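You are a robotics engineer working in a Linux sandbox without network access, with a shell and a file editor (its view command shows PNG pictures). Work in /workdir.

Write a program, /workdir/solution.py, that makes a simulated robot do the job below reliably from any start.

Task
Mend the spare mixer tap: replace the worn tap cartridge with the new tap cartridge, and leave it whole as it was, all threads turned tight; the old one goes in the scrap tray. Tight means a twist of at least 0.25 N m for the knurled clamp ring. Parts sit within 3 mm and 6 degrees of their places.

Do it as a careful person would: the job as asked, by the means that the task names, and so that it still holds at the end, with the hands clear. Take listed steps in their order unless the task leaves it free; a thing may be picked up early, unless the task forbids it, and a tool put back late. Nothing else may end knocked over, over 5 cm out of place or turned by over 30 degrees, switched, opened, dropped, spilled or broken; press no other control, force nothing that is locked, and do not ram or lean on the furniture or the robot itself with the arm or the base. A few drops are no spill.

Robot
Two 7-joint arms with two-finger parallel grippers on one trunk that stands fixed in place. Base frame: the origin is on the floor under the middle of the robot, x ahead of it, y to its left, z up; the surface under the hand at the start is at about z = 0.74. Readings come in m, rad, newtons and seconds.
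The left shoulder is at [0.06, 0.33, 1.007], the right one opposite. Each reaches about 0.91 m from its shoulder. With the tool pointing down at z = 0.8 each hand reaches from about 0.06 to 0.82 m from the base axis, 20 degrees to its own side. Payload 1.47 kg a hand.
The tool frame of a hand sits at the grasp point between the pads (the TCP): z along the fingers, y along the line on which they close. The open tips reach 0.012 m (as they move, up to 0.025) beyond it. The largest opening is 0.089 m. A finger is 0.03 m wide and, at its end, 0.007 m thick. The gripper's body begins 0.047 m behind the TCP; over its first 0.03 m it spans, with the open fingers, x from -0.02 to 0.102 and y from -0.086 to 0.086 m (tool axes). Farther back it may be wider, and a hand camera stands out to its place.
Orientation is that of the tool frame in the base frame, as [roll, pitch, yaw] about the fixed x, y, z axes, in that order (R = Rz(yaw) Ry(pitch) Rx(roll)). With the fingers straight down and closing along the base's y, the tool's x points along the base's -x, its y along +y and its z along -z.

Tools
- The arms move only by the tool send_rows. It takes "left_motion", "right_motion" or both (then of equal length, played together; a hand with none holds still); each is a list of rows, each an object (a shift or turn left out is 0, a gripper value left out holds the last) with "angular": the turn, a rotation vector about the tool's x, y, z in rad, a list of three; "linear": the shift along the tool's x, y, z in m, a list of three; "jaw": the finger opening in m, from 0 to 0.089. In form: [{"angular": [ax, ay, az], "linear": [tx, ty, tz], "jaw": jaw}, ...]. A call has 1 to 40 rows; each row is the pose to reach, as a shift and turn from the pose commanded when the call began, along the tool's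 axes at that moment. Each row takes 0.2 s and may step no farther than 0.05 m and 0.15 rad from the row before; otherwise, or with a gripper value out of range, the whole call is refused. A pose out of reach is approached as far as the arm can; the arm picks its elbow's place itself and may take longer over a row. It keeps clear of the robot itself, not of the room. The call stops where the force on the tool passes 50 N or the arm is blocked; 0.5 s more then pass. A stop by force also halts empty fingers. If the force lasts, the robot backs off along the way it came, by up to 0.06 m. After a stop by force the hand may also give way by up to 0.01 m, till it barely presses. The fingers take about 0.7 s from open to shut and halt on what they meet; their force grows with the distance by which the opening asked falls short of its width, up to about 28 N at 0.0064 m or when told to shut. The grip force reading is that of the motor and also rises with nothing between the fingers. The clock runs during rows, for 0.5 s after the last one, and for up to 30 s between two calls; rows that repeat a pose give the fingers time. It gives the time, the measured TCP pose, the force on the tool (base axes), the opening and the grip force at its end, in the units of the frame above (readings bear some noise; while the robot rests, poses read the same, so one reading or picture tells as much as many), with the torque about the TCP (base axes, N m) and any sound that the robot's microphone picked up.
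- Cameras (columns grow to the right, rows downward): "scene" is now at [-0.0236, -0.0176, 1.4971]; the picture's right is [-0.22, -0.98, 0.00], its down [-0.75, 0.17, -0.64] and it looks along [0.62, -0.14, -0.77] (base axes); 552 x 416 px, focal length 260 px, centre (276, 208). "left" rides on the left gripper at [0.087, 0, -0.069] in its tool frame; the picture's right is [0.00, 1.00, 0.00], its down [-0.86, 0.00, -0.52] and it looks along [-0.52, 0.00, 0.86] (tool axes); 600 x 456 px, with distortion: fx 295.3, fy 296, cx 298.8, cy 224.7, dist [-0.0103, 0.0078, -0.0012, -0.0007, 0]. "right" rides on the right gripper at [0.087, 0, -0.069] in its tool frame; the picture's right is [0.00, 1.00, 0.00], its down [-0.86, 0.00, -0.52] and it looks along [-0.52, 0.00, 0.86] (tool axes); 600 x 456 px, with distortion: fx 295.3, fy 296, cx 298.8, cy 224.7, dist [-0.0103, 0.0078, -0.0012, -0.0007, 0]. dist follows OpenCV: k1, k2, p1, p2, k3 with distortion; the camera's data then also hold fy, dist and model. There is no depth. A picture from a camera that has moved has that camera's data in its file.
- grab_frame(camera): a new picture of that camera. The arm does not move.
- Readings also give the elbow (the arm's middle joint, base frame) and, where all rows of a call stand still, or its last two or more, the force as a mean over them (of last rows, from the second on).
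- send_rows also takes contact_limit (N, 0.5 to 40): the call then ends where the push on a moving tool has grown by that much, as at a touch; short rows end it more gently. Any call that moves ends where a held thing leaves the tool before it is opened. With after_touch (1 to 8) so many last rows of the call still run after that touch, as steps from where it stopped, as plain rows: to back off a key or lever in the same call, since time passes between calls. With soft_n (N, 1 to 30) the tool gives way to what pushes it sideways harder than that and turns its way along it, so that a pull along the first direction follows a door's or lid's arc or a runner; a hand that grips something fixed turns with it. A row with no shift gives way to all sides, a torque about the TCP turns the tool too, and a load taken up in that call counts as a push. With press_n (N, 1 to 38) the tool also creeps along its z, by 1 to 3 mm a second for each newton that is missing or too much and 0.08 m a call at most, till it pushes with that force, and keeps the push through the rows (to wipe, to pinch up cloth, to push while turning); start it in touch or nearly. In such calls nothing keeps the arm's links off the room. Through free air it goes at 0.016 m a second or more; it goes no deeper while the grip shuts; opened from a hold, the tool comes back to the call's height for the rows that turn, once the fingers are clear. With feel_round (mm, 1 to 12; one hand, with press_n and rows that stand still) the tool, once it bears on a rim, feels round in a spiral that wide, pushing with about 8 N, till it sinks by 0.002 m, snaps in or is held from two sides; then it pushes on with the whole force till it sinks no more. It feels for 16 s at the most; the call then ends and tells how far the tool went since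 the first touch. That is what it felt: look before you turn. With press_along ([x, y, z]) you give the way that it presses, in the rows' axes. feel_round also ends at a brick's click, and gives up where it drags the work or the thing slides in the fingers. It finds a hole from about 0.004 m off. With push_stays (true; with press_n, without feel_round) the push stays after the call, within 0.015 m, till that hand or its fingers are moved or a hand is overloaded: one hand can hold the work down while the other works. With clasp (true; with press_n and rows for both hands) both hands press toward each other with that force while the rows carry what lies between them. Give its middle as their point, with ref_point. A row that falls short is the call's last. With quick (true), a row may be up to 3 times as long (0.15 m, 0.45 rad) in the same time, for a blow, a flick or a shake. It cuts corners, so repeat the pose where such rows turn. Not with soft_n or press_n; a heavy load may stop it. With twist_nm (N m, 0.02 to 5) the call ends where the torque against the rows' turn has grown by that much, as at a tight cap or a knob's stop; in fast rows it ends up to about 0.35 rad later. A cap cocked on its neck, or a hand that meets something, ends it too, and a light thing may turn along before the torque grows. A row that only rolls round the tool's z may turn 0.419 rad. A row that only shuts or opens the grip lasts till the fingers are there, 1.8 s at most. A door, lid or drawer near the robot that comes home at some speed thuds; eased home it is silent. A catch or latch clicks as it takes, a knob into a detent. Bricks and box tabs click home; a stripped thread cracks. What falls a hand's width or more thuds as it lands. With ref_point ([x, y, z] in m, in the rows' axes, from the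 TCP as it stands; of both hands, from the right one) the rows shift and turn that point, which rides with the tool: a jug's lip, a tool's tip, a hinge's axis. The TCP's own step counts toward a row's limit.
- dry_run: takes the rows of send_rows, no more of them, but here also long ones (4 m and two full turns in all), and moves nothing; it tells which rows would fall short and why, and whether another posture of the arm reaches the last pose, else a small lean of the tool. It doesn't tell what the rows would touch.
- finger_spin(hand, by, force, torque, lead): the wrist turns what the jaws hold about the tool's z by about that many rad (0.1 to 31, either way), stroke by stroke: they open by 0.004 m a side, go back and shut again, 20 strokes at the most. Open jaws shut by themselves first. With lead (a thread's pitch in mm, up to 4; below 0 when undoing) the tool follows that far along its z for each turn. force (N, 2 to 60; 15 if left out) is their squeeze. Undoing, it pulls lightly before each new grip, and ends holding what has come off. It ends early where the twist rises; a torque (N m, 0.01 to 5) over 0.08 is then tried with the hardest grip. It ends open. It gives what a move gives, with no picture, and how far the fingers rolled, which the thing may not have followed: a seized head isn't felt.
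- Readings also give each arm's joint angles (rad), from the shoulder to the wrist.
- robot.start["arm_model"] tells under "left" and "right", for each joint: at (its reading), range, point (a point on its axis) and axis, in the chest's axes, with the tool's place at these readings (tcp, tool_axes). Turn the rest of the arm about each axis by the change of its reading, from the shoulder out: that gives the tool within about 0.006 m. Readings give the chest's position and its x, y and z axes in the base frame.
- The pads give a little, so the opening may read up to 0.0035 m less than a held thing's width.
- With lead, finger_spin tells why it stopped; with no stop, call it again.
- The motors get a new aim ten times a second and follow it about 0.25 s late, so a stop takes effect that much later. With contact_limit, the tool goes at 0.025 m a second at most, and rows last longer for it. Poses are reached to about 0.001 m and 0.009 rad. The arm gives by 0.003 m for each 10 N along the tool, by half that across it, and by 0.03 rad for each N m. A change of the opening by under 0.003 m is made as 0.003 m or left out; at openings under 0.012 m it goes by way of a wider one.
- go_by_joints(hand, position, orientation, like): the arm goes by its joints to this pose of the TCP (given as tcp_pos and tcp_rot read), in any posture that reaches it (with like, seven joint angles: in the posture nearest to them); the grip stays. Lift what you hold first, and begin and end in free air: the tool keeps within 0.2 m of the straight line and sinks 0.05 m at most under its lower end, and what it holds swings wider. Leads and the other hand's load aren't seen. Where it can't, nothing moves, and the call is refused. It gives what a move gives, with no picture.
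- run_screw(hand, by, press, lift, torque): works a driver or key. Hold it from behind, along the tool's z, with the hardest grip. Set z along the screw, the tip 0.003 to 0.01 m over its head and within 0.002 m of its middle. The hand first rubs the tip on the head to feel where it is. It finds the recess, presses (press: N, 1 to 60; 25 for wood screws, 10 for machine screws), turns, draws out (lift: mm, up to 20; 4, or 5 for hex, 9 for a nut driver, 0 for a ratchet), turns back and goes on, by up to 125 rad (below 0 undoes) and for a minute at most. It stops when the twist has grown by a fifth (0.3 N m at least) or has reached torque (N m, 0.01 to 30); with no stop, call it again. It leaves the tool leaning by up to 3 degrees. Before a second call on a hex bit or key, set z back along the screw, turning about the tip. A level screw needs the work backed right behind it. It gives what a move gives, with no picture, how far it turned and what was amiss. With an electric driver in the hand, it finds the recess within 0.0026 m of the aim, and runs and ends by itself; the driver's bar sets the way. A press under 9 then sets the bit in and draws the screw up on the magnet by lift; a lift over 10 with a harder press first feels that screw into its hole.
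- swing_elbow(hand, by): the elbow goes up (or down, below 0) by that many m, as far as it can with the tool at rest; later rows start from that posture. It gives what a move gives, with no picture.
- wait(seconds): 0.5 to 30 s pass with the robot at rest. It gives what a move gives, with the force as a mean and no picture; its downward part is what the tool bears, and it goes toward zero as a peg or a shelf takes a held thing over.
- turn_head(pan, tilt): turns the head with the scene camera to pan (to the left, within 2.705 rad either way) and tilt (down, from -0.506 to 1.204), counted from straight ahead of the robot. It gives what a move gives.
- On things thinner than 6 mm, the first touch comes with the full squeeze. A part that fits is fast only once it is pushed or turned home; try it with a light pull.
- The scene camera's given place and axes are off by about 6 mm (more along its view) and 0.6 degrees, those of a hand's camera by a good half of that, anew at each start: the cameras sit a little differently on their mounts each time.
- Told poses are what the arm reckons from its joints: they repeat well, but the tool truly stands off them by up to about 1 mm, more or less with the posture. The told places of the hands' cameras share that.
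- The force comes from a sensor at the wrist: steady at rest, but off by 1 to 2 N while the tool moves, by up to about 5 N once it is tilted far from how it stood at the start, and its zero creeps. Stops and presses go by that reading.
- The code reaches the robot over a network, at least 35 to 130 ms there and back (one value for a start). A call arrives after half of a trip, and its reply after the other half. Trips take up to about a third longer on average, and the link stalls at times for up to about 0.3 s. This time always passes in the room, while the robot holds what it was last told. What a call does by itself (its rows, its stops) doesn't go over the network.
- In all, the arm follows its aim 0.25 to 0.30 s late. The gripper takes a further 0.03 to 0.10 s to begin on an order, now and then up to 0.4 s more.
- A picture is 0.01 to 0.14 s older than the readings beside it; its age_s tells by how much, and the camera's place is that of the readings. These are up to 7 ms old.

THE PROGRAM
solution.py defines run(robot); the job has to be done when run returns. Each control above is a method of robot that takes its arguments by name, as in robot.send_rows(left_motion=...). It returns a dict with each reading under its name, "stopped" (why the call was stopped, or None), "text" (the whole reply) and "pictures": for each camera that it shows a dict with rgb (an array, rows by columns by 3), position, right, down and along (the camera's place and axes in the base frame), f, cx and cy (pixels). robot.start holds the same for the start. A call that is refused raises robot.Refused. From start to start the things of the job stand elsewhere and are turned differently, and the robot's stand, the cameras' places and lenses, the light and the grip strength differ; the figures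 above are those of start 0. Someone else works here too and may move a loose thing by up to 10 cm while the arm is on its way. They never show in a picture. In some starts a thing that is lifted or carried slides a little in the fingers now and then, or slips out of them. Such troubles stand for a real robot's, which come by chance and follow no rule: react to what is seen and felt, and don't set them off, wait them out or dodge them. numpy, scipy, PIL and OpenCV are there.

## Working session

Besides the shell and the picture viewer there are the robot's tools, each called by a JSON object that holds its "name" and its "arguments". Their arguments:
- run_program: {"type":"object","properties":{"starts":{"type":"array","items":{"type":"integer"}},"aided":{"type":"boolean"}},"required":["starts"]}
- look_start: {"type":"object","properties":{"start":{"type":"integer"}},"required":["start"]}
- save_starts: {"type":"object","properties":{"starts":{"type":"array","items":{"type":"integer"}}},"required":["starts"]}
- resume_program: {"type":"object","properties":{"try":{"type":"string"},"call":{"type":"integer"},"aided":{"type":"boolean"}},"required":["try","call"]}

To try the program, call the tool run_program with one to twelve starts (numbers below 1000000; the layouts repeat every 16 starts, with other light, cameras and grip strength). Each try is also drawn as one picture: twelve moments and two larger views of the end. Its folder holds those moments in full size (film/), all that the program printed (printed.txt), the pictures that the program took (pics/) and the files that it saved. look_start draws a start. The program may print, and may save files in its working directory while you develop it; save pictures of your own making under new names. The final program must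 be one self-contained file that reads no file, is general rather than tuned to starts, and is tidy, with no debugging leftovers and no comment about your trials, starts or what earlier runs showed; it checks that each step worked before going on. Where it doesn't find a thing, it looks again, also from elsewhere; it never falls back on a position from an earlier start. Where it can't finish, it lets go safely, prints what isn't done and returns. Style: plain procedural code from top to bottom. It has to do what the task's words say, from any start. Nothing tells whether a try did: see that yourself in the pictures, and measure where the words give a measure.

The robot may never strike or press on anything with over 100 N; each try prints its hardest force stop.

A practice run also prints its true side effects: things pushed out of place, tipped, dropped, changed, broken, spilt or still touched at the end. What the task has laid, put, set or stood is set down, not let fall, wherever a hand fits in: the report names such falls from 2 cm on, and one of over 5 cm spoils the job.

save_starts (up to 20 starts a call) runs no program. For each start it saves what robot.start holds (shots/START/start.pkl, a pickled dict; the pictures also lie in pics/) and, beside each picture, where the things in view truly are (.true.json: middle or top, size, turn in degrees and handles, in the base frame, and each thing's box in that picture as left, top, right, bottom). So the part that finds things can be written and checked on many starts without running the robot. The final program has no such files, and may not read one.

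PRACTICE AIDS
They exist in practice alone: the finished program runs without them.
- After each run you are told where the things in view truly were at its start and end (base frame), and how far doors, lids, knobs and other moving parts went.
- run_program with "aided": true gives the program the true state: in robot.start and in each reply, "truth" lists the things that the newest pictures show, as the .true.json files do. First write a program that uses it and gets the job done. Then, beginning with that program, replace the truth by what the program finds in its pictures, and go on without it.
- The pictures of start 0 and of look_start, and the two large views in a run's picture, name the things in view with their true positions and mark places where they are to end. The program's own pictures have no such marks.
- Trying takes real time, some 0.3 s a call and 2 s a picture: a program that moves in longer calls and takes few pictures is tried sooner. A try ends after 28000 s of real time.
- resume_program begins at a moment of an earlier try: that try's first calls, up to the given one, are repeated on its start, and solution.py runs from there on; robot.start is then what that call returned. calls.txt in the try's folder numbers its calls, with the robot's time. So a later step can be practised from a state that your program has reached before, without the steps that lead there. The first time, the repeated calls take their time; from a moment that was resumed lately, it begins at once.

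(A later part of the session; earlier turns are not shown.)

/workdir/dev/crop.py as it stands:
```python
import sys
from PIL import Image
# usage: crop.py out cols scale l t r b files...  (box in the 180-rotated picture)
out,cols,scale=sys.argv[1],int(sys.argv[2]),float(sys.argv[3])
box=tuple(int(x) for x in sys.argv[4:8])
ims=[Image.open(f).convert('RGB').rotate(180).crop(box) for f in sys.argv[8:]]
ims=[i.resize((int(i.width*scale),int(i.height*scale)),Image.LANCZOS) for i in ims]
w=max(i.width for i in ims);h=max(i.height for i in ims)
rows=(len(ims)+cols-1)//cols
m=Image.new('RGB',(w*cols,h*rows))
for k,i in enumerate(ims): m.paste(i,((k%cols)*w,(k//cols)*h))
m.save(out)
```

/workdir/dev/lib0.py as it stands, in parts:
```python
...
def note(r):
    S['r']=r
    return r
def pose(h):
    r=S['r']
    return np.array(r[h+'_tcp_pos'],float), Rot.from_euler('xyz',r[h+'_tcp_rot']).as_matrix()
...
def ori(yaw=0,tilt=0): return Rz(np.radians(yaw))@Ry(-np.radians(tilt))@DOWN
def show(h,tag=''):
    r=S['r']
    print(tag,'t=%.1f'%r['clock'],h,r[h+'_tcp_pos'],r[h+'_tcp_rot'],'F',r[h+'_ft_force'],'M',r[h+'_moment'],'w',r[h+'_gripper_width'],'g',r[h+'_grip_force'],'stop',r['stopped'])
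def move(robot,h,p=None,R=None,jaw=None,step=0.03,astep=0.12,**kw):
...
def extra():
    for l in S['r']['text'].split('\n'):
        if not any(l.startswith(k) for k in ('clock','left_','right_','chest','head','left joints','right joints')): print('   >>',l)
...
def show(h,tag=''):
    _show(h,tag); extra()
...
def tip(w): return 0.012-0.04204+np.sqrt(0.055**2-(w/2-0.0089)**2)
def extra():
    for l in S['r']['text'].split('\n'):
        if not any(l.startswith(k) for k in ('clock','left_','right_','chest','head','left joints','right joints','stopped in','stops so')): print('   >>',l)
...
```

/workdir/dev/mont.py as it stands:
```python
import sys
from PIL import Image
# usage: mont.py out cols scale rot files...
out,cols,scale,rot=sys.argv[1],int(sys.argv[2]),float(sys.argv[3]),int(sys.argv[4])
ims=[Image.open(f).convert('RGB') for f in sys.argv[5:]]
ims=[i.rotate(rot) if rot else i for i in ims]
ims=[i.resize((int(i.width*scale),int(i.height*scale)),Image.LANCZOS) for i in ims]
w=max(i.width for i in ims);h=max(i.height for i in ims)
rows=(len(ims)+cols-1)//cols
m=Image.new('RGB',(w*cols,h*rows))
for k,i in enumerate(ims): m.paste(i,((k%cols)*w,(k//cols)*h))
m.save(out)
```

{"name": "resume_program", "arguments": {"try": "runs/009_start0", "call": 230, "aided": true}}

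```text
start 0: the program ran to its end; ended at 752 s after 12 calls; force stops 0; side effects: none; picture: runs/011_start0/film.png
truly, at the start (base frame, m): new tap cartridge middle [0.48, 0.002, 0.777], turned 27.0 degrees; tap handle middle [0.65, -0.06, 0.887], turned -90.0 degrees; tap cover middle [0.65, -0.03, 0.854], turned -90.0 degrees; tap scrap top [0.545, -0.205, 0.744], turned -90.0 degrees; scrap tray middle [0.545, -0.205, 0.751], turned -90.0 degrees; valve knob middle [0.53, 0.215, 0.751], turned -90.0 degrees; swivel spout middle [0.522, 0.36, 0.815], turned -90.0 degrees
truly, at the end (base frame, m): new tap cartridge middle [0.649, -0.03, 0.856], turned -90.0 degrees; slip washer middle [0.65, -0.03, 0.857], turned -90.0 degrees; heat stop ring middle [0.481, -0.11, 0.743], turned -90.0 degrees; tap handle middle [0.401, -0.23, 0.753], turned -90.0 degrees; knurled clamp ring middle [0.65, -0.03, 0.851], turned -175.0 degrees; tap cover middle [0.4, -0.11, 0.759], turned -90.0 degrees; worn tap cartridge middle [0.544, -0.204, 0.781], turned -90.0 degrees; tap scrap top [0.545, -0.205, 0.744], turned -90.0 degrees; tap leaflet middle [0.871, -0.017, 0.873], turned -77.0 degrees; scrap tray middle [0.545, -0.205, 0.751], turned -90.0 degrees; sediment cartridge middle [0.615, 0.215, 0.78], turned -90.0 degrees; valve knob middle [0.53, 0.215, 0.751], turned -90.0 degrees; mineral cartridge middle [0.66, 0.285, 0.78], turned -90.0 degrees; carbon cartridge middle [0.57, 0.285, 0.78], turned -90.0 degrees; swivel spout middle [0.522, 0.36, 0.815], turned -90.0 degrees
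spin 0.35 t=650.2 [0.6502, -0.03, 0.8648] [3.142, 0.016, -1.068] F [0.6, 0.1, -0.6] M [-0.03, 0.07, 0.0] w 0.0612 g 0.1 the twist at the wrist rose to the torque asked for
   >> fingers rolled: 0.017
   >> strokes: 2
   >> stopped: the twist at the wrist rose to the torque asked for
     new tap cartridge [[0.649, -0.03, 0.856], [0.026, 0.029, 0.074], -90.0, 0, [0.819, 0.893]]
     slip washer [[0.65, -0.03, 0.857], [0.029, 0.029, 0.005], -90.0, 0, [0.855, 0.86]]
     heat stop ring [[0.481, -0.11, 0.743], [0.027, 0.027, 0.006], -90.0, 0, [0.74, 0.746]]
     tap handle [[0.401, -0.23, 0.753], [0.1, 0.04, 0.026], -90.0, 0, [0.74, 0.766]]
     knurled clamp ring [[0.65, -0.03, 0.851], [0.041, 0.041, 0.024], -173.0, 0, [0.839, 0.863]]
     tap cover [[0.4, -0.11, 0.759], [0.048, 0.048, 0.038], -90.0, 0, [0.74, 0.778]]
     worn tap cartridge [[0.544, -0.204, 0.781], [0.026, 0.029, 0.074], -90.0, 0, [0.744, 0.818]]
     tap scrap [[0.545, -0.205, 0.744], [0.084, 0.084], -90.0]
spin 0.45 t=662.5 [0.6499, -0.0298, 0.8643] [3.14, 0.018, -1.086] F [0.3, -0.2, -0.4] M [0.02, 0.02, 0.0] w 0.0612 g 0.1 the twist at the wrist rose to the torque asked for
   >> fingers rolled: 0.0
   >> strokes: 2
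   >> stopped: the twist at the wrist rose to the torque asked for
spin 0.60 t=682.6 [0.65, -0.0293, 0.8654] [3.131, 0.012, -2.042] F [0.5, 0.0, -0.2] M [0.0, 0.06, 0.0] w 0.0619 g 0.0 
   >> fingers rolled: 2.007
   >> strokes: 3
     knurled clamp ring [[0.65, -0.03, 0.851], [0.041, 0.041, 0.024], -174.0, 0, [0.839, 0.863]]
spin 0.80 t=706.7 [0.6501, -0.03, 0.8669] [3.124, 0.012, -1.932] F [0.3, -0.3, -0.3] M [0.05, 0.04, 0.0] w 0.0625 g 0.1 
   >> fingers rolled: 2.007
   >> strokes: 2
spin 1.10 t=729.3 [0.6497, -0.031, 0.867] [3.14, 0.016, -1.797] F [0.2, -0.2, 0.0] M [0.03, 0.01, 0.0] w 0.0616 g 0.0 
   >> fingers rolled: 2.007
   >> strokes: 3
     knurled clamp ring [[0.65, -0.03, 0.851], [0.041, 0.041, 0.024], -175.0, 0, [0.839, 0.863]]
spin 1.50 t=751.9 [0.6498, -0.0292, 0.8663] [-3.138, 0.016, -1.669] F [0.6, -0.3, -0.4] M [0.05, 0.07, 0.01] w 0.0619 g 0.0 
   >> fingers rolled: 2.007
   >> strokes: 3
```

```bash
cd /workdir; cat runs/011_start0/printed.txt | cut -c1-200 | grep -v "washer\|cartr\|handle\|scrap" | head -12
```

```text
spin 0.35 t=650.2 [0.6502, -0.03, 0.8648] [3.142, 0.016, -1.068] F [0.6, 0.1, -0.6] M [-0.03, 0.07, 0.0] w 0.0612 g 0.1 the twist at the wrist rose to the torque asked for
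   >> fingers rolled: 0.017
   >> strokes: 2
   >> stopped: the twist at the wrist rose to the torque asked for
     heat stop ring [[0.481, -0.11, 0.743], [0.027, 0.027, 0.006], -90.0, 0, [0.74, 0.746]]
     knurled clamp ring [[0.65, -0.03, 0.851], [0.041, 0.041, 0.024], -173.0, 0, [0.839, 0.863]]
     tap cover [[0.4, -0.11, 0.759], [0.048, 0.048, 0.038], -90.0, 0, [0.74, 0.778]]
spin 0.45 t=662.5 [0.6499, -0.0298, 0.8643] [3.14, 0.018, -1.086] F [0.3, -0.2, -0.4] M [0.02, 0.02, 0.0] w 0.0612 g 0.1 the twist at the wrist rose to the torque asked for
   >> fingers rolled: 0.0
   >> strokes: 2
   >> stopped: the twist at the wrist rose to the torque asked for
spin 0.60 t=682.6 [0.65, -0.0293, 0.8654] [3.131, 0.012, -2.042] F [0.5, 0.0, -0.2] M [0.0, 0.06, 0.0] w 0.0619 g 0.0 
```

```bash
cd /workdir
cat dev/lib0.py > solution.py; cat >> solution.py <<'E'
C={}
def mv(robot,h,p,y0,y1,step=0.03):
    p0,R0=C[h]; p=np.array(p,float)
    n=int(max(1,np.ceil(np.linalg.norm(p-p0)/step),np.ceil(abs(y1-y0)/8)))
    rows=[]
    for i in range(1,n+1):
        rows.append({'linear':(R0.T@(p-p0)*i/n).tolist(),'angular':Rot.from_matrix(R0.T@ori(y0+(y1-y0)*i/n)).as_rotvec().tolist()})
    r=note(robot.send_rows(**{h+'_motion':rows}))
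    C[h]=(p,ori(y1))
    def err():
        q,R=pose(h); return np.round((q-p)*1000,1),np.round(Rot.from_matrix(R@ori(y1).T).as_rotvec()*1000)
    e=err(); note(robot.wait(seconds=1)); 
    print(h,p,y1,*e,*err(),r[h+'_joint angles'],r[h+"_elbow"],r.get(h+" joints allow a turn about the tool's z of")); extra()
def run(robot):
    note(robot.start)
    for h,s in (('right',-1),('left',1)):
        if h=='right': move(robot,'left',[0.3,0.35,1.1])
        p=np.array([0.5,s*0.15,1.05]); y=s*20
        r=note(robot.go_by_joints(hand=h,position=p.tolist(),orientation=Rot.from_matrix(ori(y)).as_euler('xyz').tolist(),like=[-0.6,0.6,0.9,1.6,-0.5,1.4,-2.0])); show(h); print(r[h+'_joint angles'])
        C[h]=(p,ori(y))
        for q,y1 in (([0.65,s*0.03,0.97],90),([0.65,s*0.03,0.95],90),([0.65,s*0.03,0.95],180),([0.65,s*0.03,0.95],270),([0.65,s*0.03,0.95],315),([0.65,s*0.03,0.95],180),([0.4,s*0.1,0.95],90),([0.4,s*0.1,0.85],90),([0.35,s*0.2,0.85],0),([0.4,s*0.1,0.95],0),([0.65,s*0.03,0.95],0),([0.6,-s*0.07,0.95],0),([0.6,-s*0.07,0.98],90),([0.3,s*0.35,1.1],90)):
            mv(robot,h,q,y,s*y1); y=s*y1
E
```

```text
(no output)
```

{"name": "run_program", "arguments": {"starts": [0]}}

```text
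start 0: the program ran to its end; ended at 121 s after 59 calls; force stops 0; side effects: none; picture: runs/012_start0/film.png
truly, at the start (base frame, m): new tap cartridge middle [0.48, 0.002, 0.777], turned 27.0 degrees; tap handle middle [0.65, -0.06, 0.887], turned -90.0 degrees; tap cover middle [0.65, -0.03, 0.854], turned -90.0 degrees; tap scrap top [0.545, -0.205, 0.744], turned -90.0 degrees; scrap tray middle [0.545, -0.205, 0.751], turned -90.0 degrees; valve knob middle [0.53, 0.215, 0.751], turned -90.0 degrees; swivel spout middle [0.522, 0.36, 0.815], turned -90.0 degrees
truly, at the end (base frame, m): new tap cartridge middle [0.48, 0.002, 0.777], turned 27.0 degrees; tap handle middle [0.65, -0.06, 0.887], turned -90.0 degrees; tap cover middle [0.65, -0.03, 0.854], turned -90.0 degrees; tap scrap top [0.545, -0.205, 0.744], turned -90.0 degrees; swivel spout middle [0.522, 0.36, 0.815], turned -90.0 degrees; carbon cartridge middle [0.57, 0.285, 0.78], turned -90.0 degrees; housing seal middle [0.545, 0.425, 0.758], turned -90.0 degrees; valve knob middle [0.53, 0.215, 0.751], turned -90.0 degrees; housing seal middle [0.545, 0.51, 0.758], turned -90.0 degrees
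 -0.012, 0.387, 1.817, 0.007, 1.34, -2.41]
left [0.65 0.03 0.97] 90 [0.2 0.  0.5] [-2.  4. -2.] [-0.5 -0.3  0. ] [-2.  4. -5.] [0.302, 0.761, 0.318, 0.962, -0.215, 1.449, -1.009] [0.2831, 0.243, 1.185] [2.094, -4.363]
left [0.65 0.03 0.95] 90 [-0.3  0.3 -0.2] [-2.  4. -5.] [-0.3  0.3 -0.2] [-2.  4. -5.] [0.291, 0.752, 0.318, 1.038, -0.216, 1.384, -1.007] [0.282, 0.2458, 1.187] [2.269, -4.363]
left [0.65 0.03 0.95] 180 [0.2 0.  0.2] [-2.  3.  0.] [ 0.1 -0.2  0.2] [-2.  3. -3.] [0.438, 0.737, 0.054, 1.035, -0.035, 1.374, 0.487] [0.2719, 0.227, 1.189] [3.84, -2.793]
left [0.65 0.03 0.95] 270 [0.3 0.1 0.2] [-1.  4.  0.] [0.3 0.  0.2] [-1.  4. -2.] [0.583, 0.745, -0.204, 1.031, 0.143, 1.381, 1.976] [0.2631, 0.2089, 1.1881] [5.411, -1.222]
left [0.65 0.03 0.95] 315 [-0.4  0.2 -0.5] [0. 3. 2.] [-0.1  0.   0.1] [-0.  0. -2.] [0.656, 0.754, -0.333, 1.04, 0.23, 1.382, 2.723] [0.258, 0.1992, 1.187] [6.109, -0.349]
left [0.65 0.03 0.95] 180 [-0.2  0.3  0.5] [-2.  0.  0.] [-0.2  0.3  0.2] [-2. -0.  3.] [0.435, 0.73, 0.061, 1.045, -0.04, 1.367, 0.489] [0.2707, 0.228, 1.19] [3.84, -2.793]
left [0.4  0.1  0.95] 90 [ 0.   0.3 -0.4] [ 0.  0. -0.] [-0.4 -0.2 -0.5] [ 2.  0. -0.] [0.337, -0.182, 0.246, 2.283, 0.051, 1.037, -1.018] [0.0529, 0.3191, 1.3039] [2.094, -4.189]
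left [0.4  0.1  0.85] 90 [ 0.  -0.4 -0.5] [ 2.  2. -2.] [ 0.  -0.2 -0.2] [ 2.  0. -0.] [0.337, -0.01, 0.26, 2.424, 0.003, 0.731, -0.979] [0.1, 0.302, 1.3012] [1.92, -4.014]
left [0.35 0.2  0.85] 0 [ 0.1 -0.5 -0.3] [-4. -4.  1.] [ 0.2 -0.5 -0.4] [-3. -3.  4.] [0.415, -0.325, 0.007, 2.744, 0.003, 0.719, -2.723] [0.02, 0.347, 1.3009] [0.349, -6.283]
left [0.4  0.1  0.95] 0 [ 0.3 -0.7  0.2] [-3. -2.  4.] [ 0.  -0.5  0.1] [-3. -2.  4.] [0.485, -0.178, 0.105, 2.281, 0.021, 1.033, -2.56] [0.057, 0.3248, 1.305] [0.524, -5.76]
left [0.65 0.03 0.95] 0 [0.6 0.6 0.6] [-4.  2.  2.] [0.1 0.6 0.1] [-4.  2.  2.] [0.426, 0.735, 0.077, 1.037, -0.049, 1.372, -2.649] [0.2729, 0.229, 1.1891] [0.524, -6.109]
left [ 0.6  -0.07  0.95] 0 [0.2 0.  0.4] [-2.  2.  2.] [0.1 0.1 0.3] [-4.  2.  2.] [0.579, 0.796, 0.11, 0.937, -0.077, 1.412, -2.471] [0.2619, 0.19, 1.1749] [0.698, -5.76]
left [ 0.6  -0.07  0.98] 90 [-0.5  0.1 -0.4] [ 0.  2. -0.] [-0.4  0.  -0.1] [-2.  2. -3.] [0.686, 0.819, -0.106, 0.812, 0.08, 1.515, -0.963] [0.2568, 0.176, 1.1691] [2.269, -4.189]
left [0.3  0.35 1.1 ] 90 [-0.5  0.8  0. ] [-0. -2. -3.] [-0.2  0.5  0. ] [ 2. -2. -3.] [0.518, -0.874, -0.332, 2.299, -0.257, 1.684, -1.304] [-0.099, 0.44, 1.2331] [3.142, -6.283]
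```

```bash
cd /workdir; cat runs/012_start0/printed.txt | cut -c1-230 | head -18
```

```text
 t=4.6 [0.5001, -0.1504, 1.0494] [3.142, -0.002, 2.796] F [-0.1, 0.1, -0.3] M [-0.03, -0.01, 0.01] w 0.0887 g 0.1 
[0.023, -0.016, 0.36, 1.82, 0.007, 1.337, -2.414]
right [ 0.65 -0.03  0.97] -90 [-0.2  1.  -0.5] [ 0. -2.  2.] [ 0.2 -0.3 -0.2] [ 0. -2.  2.] [0.3, 0.756, 0.325, 0.976, -0.223, 1.438, -1.002] [0.282, -0.2443, 1.1861] [4.363, -2.094]
right [ 0.65 -0.03  0.95] -90 [ 0.3  0.  -0.3] [ 0. -2.  2.] [ 0.2  0.  -0.3] [ 0. -2.  2.] [0.288, 0.75, 0.325, 1.042, -0.225, 1.379, -0.998] [0.282, -0.247, 1.1869] [4.363, -2.269]
right [ 0.65 -0.03  0.95] -180 [-0.5  0.3 -0.3] [ 2. -0. -2.] [-0.3  0.2 -0.3] [ 2.  0. -0.] [0.435, 0.73, 0.063, 1.047, -0.04, 1.365, 0.492] [0.2712, -0.228, 1.1899] [2.793, -3.84]
right [ 0.65 -0.03  0.95] -270 [-0.1  0.  -0.4] [ 2. -2. -0.] [-0.1  0.  -0.2] [ 2. -2.  4.] [0.583, 0.735, -0.197, 1.051, 0.136, 1.365, 1.979] [0.2608, -0.2088, 1.19] [1.222, -5.411]
right [ 0.65 -0.03  0.95] -315 [-0.1 -0.4 -0.4] [ 1. -2. -6.] [-0.2 -0.2 -0.1] [ 1. -2. -2.] [0.654, 0.749, -0.328, 1.047, 0.225, 1.377, 2.728] [0.2571, -0.2, 1.188] [0.349, -6.109]
right [ 0.65 -0.03  0.95] -180 [0.4 0.  0.1] [-1. -2.  3.] [0.1 0.  0.5] [ 1. -2.  0.] [0.433, 0.731, 0.066, 1.042, -0.045, 1.368, 0.489] [0.2721, -0.228, 1.19] [2.793, -3.84]
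right [ 0.4  -0.1   0.95] -90 [ 0.  -0.3 -0.8] [ 1. -2. -2.] [-0.1  0.1 -0.5] [ 2.  0. -4.] [0.33, -0.183, 0.251, 2.286, 0.054, 1.031, -1.019] [0.0519, -0.3191, 1.304] [4.189, -2.094]
right [ 0.4  -0.1   0.85] -90 [-0.7  0.1 -0.8] [ 0.  2. -4.] [-0.6  0.2 -0.3] [ 2.  0. -4.] [0.33, -0.012, 0.265, 2.428, 0.007, 0.728, -0.977] [0.1, -0.302, 1.3008] [4.014, -1.92]
right [ 0.35 -0.2   0.85] 0 [-0.5 -0.3  0.3] [ 2. -2. -3.] [-0.2 -0.3 -0.2] [ 2. -2. -4.] [0.41, -0.33, 0.01, 2.744, 0.007, 0.724, -2.724] [0.018, -0.347, 1.301] [6.283, -0.349]
right [ 0.4  -0.1   0.95] 0 [0. 0. 0.] [-0. -2. -4.] [0. 0. 0.] [ 2. -2. -4.] [0.48, -0.178, 0.11, 2.285, 0.023, 1.035, -2.56] [0.0567, -0.3248, 1.3051] [5.76, -0.524]
right [ 0.65 -0.03  0.95] 0 [0.1 0.2 0. ] [-0.  0. -4.] [0.  0.2 0.5] [ 2. -2. -4.] [0.424, 0.733, 0.082, 1.042, -0.054, 1.368, -2.642] [0.2719, -0.229, 1.19] [6.109, -0.524]
right [0.6  0.07 0.95] 0 [ 0.4 -0.3  1.1] [ 1. -3. -6.] [0.1 0.  0. ] [ 0. -0. -2.] [0.579, 0.792, 0.113, 0.942, -0.084, 1.408, -2.464] [0.262, -0.1909, 1.1759] [5.76, -0.698]
right [0.6  0.07 0.98] -90 [0.3 0.3 0.3] [ 1. -4. -4.] [0.2 0.  0. ] [ 2. -4.  0.] [0.684, 0.813, -0.103, 0.82, 0.075, 1.506, -0.958] [0.2559, -0.1771, 1.17] [4.189, -2.269]
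right [ 0.3  -0.35  1.1 ] -90 [-0.8  0.  -0.2] [ 2. -4. -2.] [-0.5  0.5 -0.1] [ 2. -4.  0.] [0.517, -0.876, -0.332, 2.302, -0.253, 1.681, -1.3] [-0.1001, -0.4399, 1.2331] [6.283, -3.142]
 t=63.6 [0.5003, 0.15, 1.0498] [3.142, -0.004, -2.792] F [-0.5, 0.0, 0.1] M [0.01, -0.07, 0.0] w 0.0887 g 0.1 
[-0.003, -0.012, 0.387, 1.817, 0.007, 1.34, -2.41]
```

```bash
cd /workdir; cat > dev/aided1.py <<'E'
import pickle
import numpy as np
from scipy.spatial.transform import Rotation
TABLE=0.74
DOWN=np.diag([-1.,1,-1])
SIDE={'left':1,'right':-1}
CAM=np.array([0.087,0,-0.069]); ALONG=np.array([-0.517,0,0.856])
S={'cmd':{},'truth':{},'log':[]}
def ori(yaw,tilt=0): return Rotation.from_euler('ZY',[yaw,-tilt],degrees=True).as_matrix()@DOWN
def tip(w): return np.sqrt(0.055**2-(w/2-0.0089)**2)-0.030
def note(r,tag=''):
    S['r']=r
    for l in r['text'].split('\n'):
        if not any(l.startswith(k) for k in ('clock','left_','right_','chest','head','left joints','right joints','stopped','stops so','fingers rolled','strokes')): print('   >>',r['clock'],l[:150])
    if r['stopped'] and 'changed by as much' not in r['stopped']: print('   STOP',r['clock'],r['stopped'][:150])
    return r
def pose(h):
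    r=S['r']
    return np.array(r[h+'_tcp_pos'],float), Rotation.from_euler('xyz',r[h+'_tcp_rot']).as_matrix()
def heading(h,p): return np.degrees(np.arctan2(p[1]-SIDE[h]*0.33,p[0]-0.06))
def unwrap(h,p,yaw):
    mid=heading(h,p)+SIDE[h]*180
    return mid+(yaw-mid+180)%360-180
def sync(h):
    p,R=pose(h)
    yaw=np.degrees(np.arctan2(-R[0,1],R[1,1]))
    mid=heading(h,p)+SIDE[h]*(180+np.degrees(S['r'][h+'_joint angles'][6]))
    S['cmd'][h]=[p,R,mid+(yaw-mid+180)%360-180,np.degrees(np.arctan2(R[2,0],-R[2,2]))*-1]
def move(robot,h,p=None,yaw=None,tilt=0,jaw=None,step=0.03,**kw):
    p0,R0,y0,t0=S['cmd'][h]
    p=p0 if p is None else np.array(p,float)
    y1=y0 if yaw is None else unwrap(h,p,yaw)
    n=int(max(1,np.ceil(np.linalg.norm(p-p0)/step),np.ceil(np.hypot(y1-y0,tilt-t0)/7.5)))
    per=40 if abs(y1-y0)<170 else 22
    for a in range(0,n,per):
        pc,Rc=S['cmd'][h][:2]
        rows=[]
        for i in range(a+1,min(n,a+per)+1):
            k=i/n; q=p0+(p-p0)*k; y=y0+(y1-y0)*k; t=t0+(tilt-t0)*k
            rows.append({'linear':(Rc.T@(q-pc)).tolist(),'angular':Rotation.from_matrix(Rc.T@ori(y,t)).as_rotvec().tolist()})
            if jaw is not None: rows[-1]['jaw']=jaw
        r=note(robot.send_rows(**{h+'_motion':rows},**kw))
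        if r['stopped'] or 'out of reach' in r['text']:
            sync(h); return r
        S['cmd'][h]=[q,ori(y,t),y,t]
    return r
def vert(robot,h,z,**kw):
    p=S['cmd'][h][0]; return move(robot,h,[p[0],p[1],z],**kw)
def grip(robot,h,jaw): return note(robot.send_rows(**{h+'_motion':[{'jaw':jaw}]}))[h+'_gripper_width']
def snap(robot,h,tag):
    r=robot.grab_frame(camera=h)
    for t in r['truth']:
        if any(s in t['name'] for s in ('tap','ring','washer','scrap')): S['truth'][t['name']]=t
    S['log'].append({'tag':tag,'hand':h,'pic':r['pictures'][h],'truth':r['truth'],'r':{k:v for k,v in S['r'].items() if k not in('pictures','truth','arm_model')}})
    return r
def axis(name):
    t=S['truth'][name]; c=np.array(t['centre'][:2]); a=np.radians(t['yaw'])
    if 'cartridge' in name: c=c-0.0016*np.array([np.sin(a),-np.cos(a)])
    if 'handle' in name: c=c-0.030*np.array([np.cos(a),np.sin(a)])
    return c
def inhand(h,name,tag):
    t=S['truth'][name]; p,R=pose(h)
    d=R.T@(np.array([*axis(name),t['centre'][2]])-p)
    print('%.0f'%S['r']['clock'],tag,name,'in hand',np.round(d*1000,1),'yaw',round((t['yaw']-S['cmd'][h][2]+180)%360-180),'tilt',t['tilt'],'w',S['r'][h+'_gripper_width'],'g',S['r'][h+'_grip_force'])
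    return d,t
def look(robot,h,target,dist,yaw,tilt,tag):
    R=ori(yaw,tilt)
    move(robot,h,np.array(target)-R@(ALONG*dist+CAM),yaw,tilt); return snap(robot,h,tag)
PARTS={'tap handle':(0.040,0.874,0.026,0.005),'tap cover':(0.048,0.835,0.038,0.013),'heat stop ring':(0.027,0.863,0.006,0.001),
 'knurled clamp ring':(0.041,0.839,0.024,0.004),'slip washer':(0.0285,0.855,0.005,0.001),'worn tap cartridge':(0.010,0.819,0.074,0.057),'new tap cartridge':(0.010,0.819,0.074,0.057)}
class Lost(Exception): pass
def carry(robot,h,name,xy,yaw,z,tag):
    vert(robot,h,z,step=0.015); snap(robot,h,'held '+name); d0,t0=inhand(h,name,'lifted')
    move(robot,h,[*xy,z],yaw); snap(robot,h,'held '+name); d1,t1=inhand(h,name,tag)
    if S['r'][h+'_gripper_width']<0.005:
        note(robot.wait(seconds=2)); move(robot,h,[0.42,0,1.05],SIDE[h]*20,jaw=0.089); snap(robot,h,'lost'); snap(robot,'scene','lost'); print('LOST',S['truth'][name]); raise Lost
    return d1
def run(robot):
    try: job(robot)
    except Lost: pass
    pickle.dump(S['log'],open('log.pkl','wb'))
def job(robot):
    note(robot.start)
    for t in robot.start['truth']: S['truth'][t['name']]=t
    for h in ('left','right'):
        p=[0.42,SIDE[h]*0.17,1.08]
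        note(robot.go_by_joints(hand=h,position=p,orientation=Rotation.from_matrix(ori(0)).as_euler('xyz').tolist(),like=[0.3,-0.3,0.1,1.9,0,1.4,-2.7])); sync(h)
    for h in ('left','right'): snap(robot,h,'survey')
    snap(robot,'scene','survey')
    c=axis('tap cover')
    h='left' if c[1]>0 else 'right'; o='right' if h=='left' else 'left'; s=SIDE[h]
    move(robot,o,[0.25,-s*0.36,1.08])
    for yaw in (0,90,270):
        look(robot,h,[*c,0.82],0.24,s*yaw,0,'tap')
    Y=s*90
    busy=[(axis('new tap cartridge'),0.11),(np.array(S['truth']['tap scrap']['top'][:2]),0.12),(c,0.14),(c+[-0.12,0.245],0.09)]
    spots={}
    for name in list(PARTS)[:5]:
        best=None
        for x in np.arange(c[0]-0.29,c[0]-0.1,0.01):
            for y in np.arange(c[1]-0.22,c[1]+0.22,0.01):
                q=np.array([x,y]); m=min(np.linalg.norm(q-b)-r for b,r in busy)
                if 'handle' in name: m=min(m,min(np.linalg.norm(q-[0,0.06]-b)-r for b,r in busy)+0.02)
                sc=min(m,0)*10-np.linalg.norm(q-c)
                if best is None or sc>best[0]: best=(sc,q)
        spots[name]=best[1]; busy.append((best[1],0.08))
        if 'handle' in name: busy.append((best[1]-[0,0.06],0.06))
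    print(h,spots)
    for name in list(PARTS)[:6]:
        w,foot,ht,up=PARTS[name]; z=foot+up+tip(w)
        vert(robot,h,0.96); move(robot,h,[*c,0.96],Y,jaw=w+0.014); snap(robot,h,'over '+name)
        vert(robot,h,z+0.006,step=0.015); vert(robot,h,z,step=0.003,contact_limit=6)
        grip(robot,h,0); snap(robot,h,'seated '+name); inhand(h,name,'seated'); print('  F',S['r'][h+'_ft_force'])
        if 'clamp' in name:
            r=note(robot.finger_spin(hand=h,by=-21,force=30,lead=-1.5)); sync(h); print(r.get('fingers rolled'))
            for k in range(4):
                if 'come off' in (r['stopped'] or ''): break
                r=note(robot.finger_spin(hand=h,by=-4,force=30,lead=-1.5)); sync(h); print(r.get('fingers rolled'))
            move(robot,h,[*c,S['cmd'][h][0][2]+0.002])
        r=vert(robot,h,S['cmd'][h][0][2]+0.012,step=0.002,contact_limit=30)
        top=0.897+up+tip(w)+0.012 if 'cartridge' not in name else 0.862+up+tip(w)
        if 'worn' in name: spots[name]=np.array(S['truth']['tap scrap']['top'][:2])
        d=carry(robot,h,name,spots[name],Y,top,'at spot')
        zt=TABLE+d[2]+ht/2
        vert(robot,h,zt+0.010); vert(robot,h,zt-0.004,step=0.002,contact_limit=3); snap(robot,h,'down '+name); inhand(h,name,'down')
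        grip(robot,h,w+0.014); vert(robot,h,TABLE+ht+0.045); snap(robot,h,'parked '+name); spots[name]=axis(name)
    for name in ['new tap cartridge']+list(PARTS)[4::-1]:
        w,foot,ht,up=PARTS[name]; z=TABLE+up+tip(w)
        q=axis(name); yaw=Y; end=Y
        if 'cartridge' in name:
            opts=[(abs(unwrap(h,q,S['truth'][name]['yaw']+90+k)-heading(h,q)-s*100),k) for k in (0,90,180,270)]
            k=min(opts)[1]; yaw=S['truth'][name]['yaw']+90+k; end=k
        vert(robot,h,0.93)
        for it in range(3):
            was=q
            move(robot,h,[*q,0.93 if it==0 else TABLE+ht+0.06],yaw,jaw=w+0.014); snap(robot,h,'far '+name); q=axis(name)
            if np.linalg.norm(q-was)>0.003: print('MOVED',name,was,q,S['truth'][name]); continue
            vert(robot,h,TABLE+ht+0.045); snap(robot,h,'near '+name); q=axis(name)
            if np.linalg.norm(q-was)>0.003: print('MOVED late',name,was,q,S['truth'][name]); continue
            break
        vert(robot,h,z+0.006,step=0.015); vert(robot,h,z,step=0.003,contact_limit=6)
        grip(robot,h,0); snap(robot,h,'gripped '+name); inhand(h,name,'gripped')
        top=0.897+up+tip(w)+0.004 if 'cartridge' not in name else 0.858+up+tip(w)
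        d=carry(robot,h,name,c,end,top,'at tap')
        R=S['cmd'][h][1]; q=c-(R@d)[:2]
        move(robot,h,[*q,top]); 
        zt=foot+ht/2+d[2]
        r=vert(robot,h,zt-0.003,step=0.002,contact_limit=8); snap(robot,h,'fitted '+name); inhand(h,name,'fitted'); print('  foot',S['truth'][name]['foot_top_z'][0]-foot,r[h+'_ft_force'])
        if 'cover' in name or 'cartridge' in name or 'handle' in name:
            note(robot.send_rows(**{h+'_motion':[{}]*10},press_n=21 if 'cover' in name else 12)); sync(h)
        if 'clamp' in name:
            r=note(robot.finger_spin(hand=h,by=26,force=25,lead=1.5,torque=0.4)); sync(h); print(r.get('fingers rolled'))
        grip(robot,h,w+0.014); vert(robot,h,0.96,step=0.015); move(robot,h,[*c,0.96],Y); snap(robot,h,'after '+name)
E
cp dev/aided1.py solution.py
```

```text
(no output)
```

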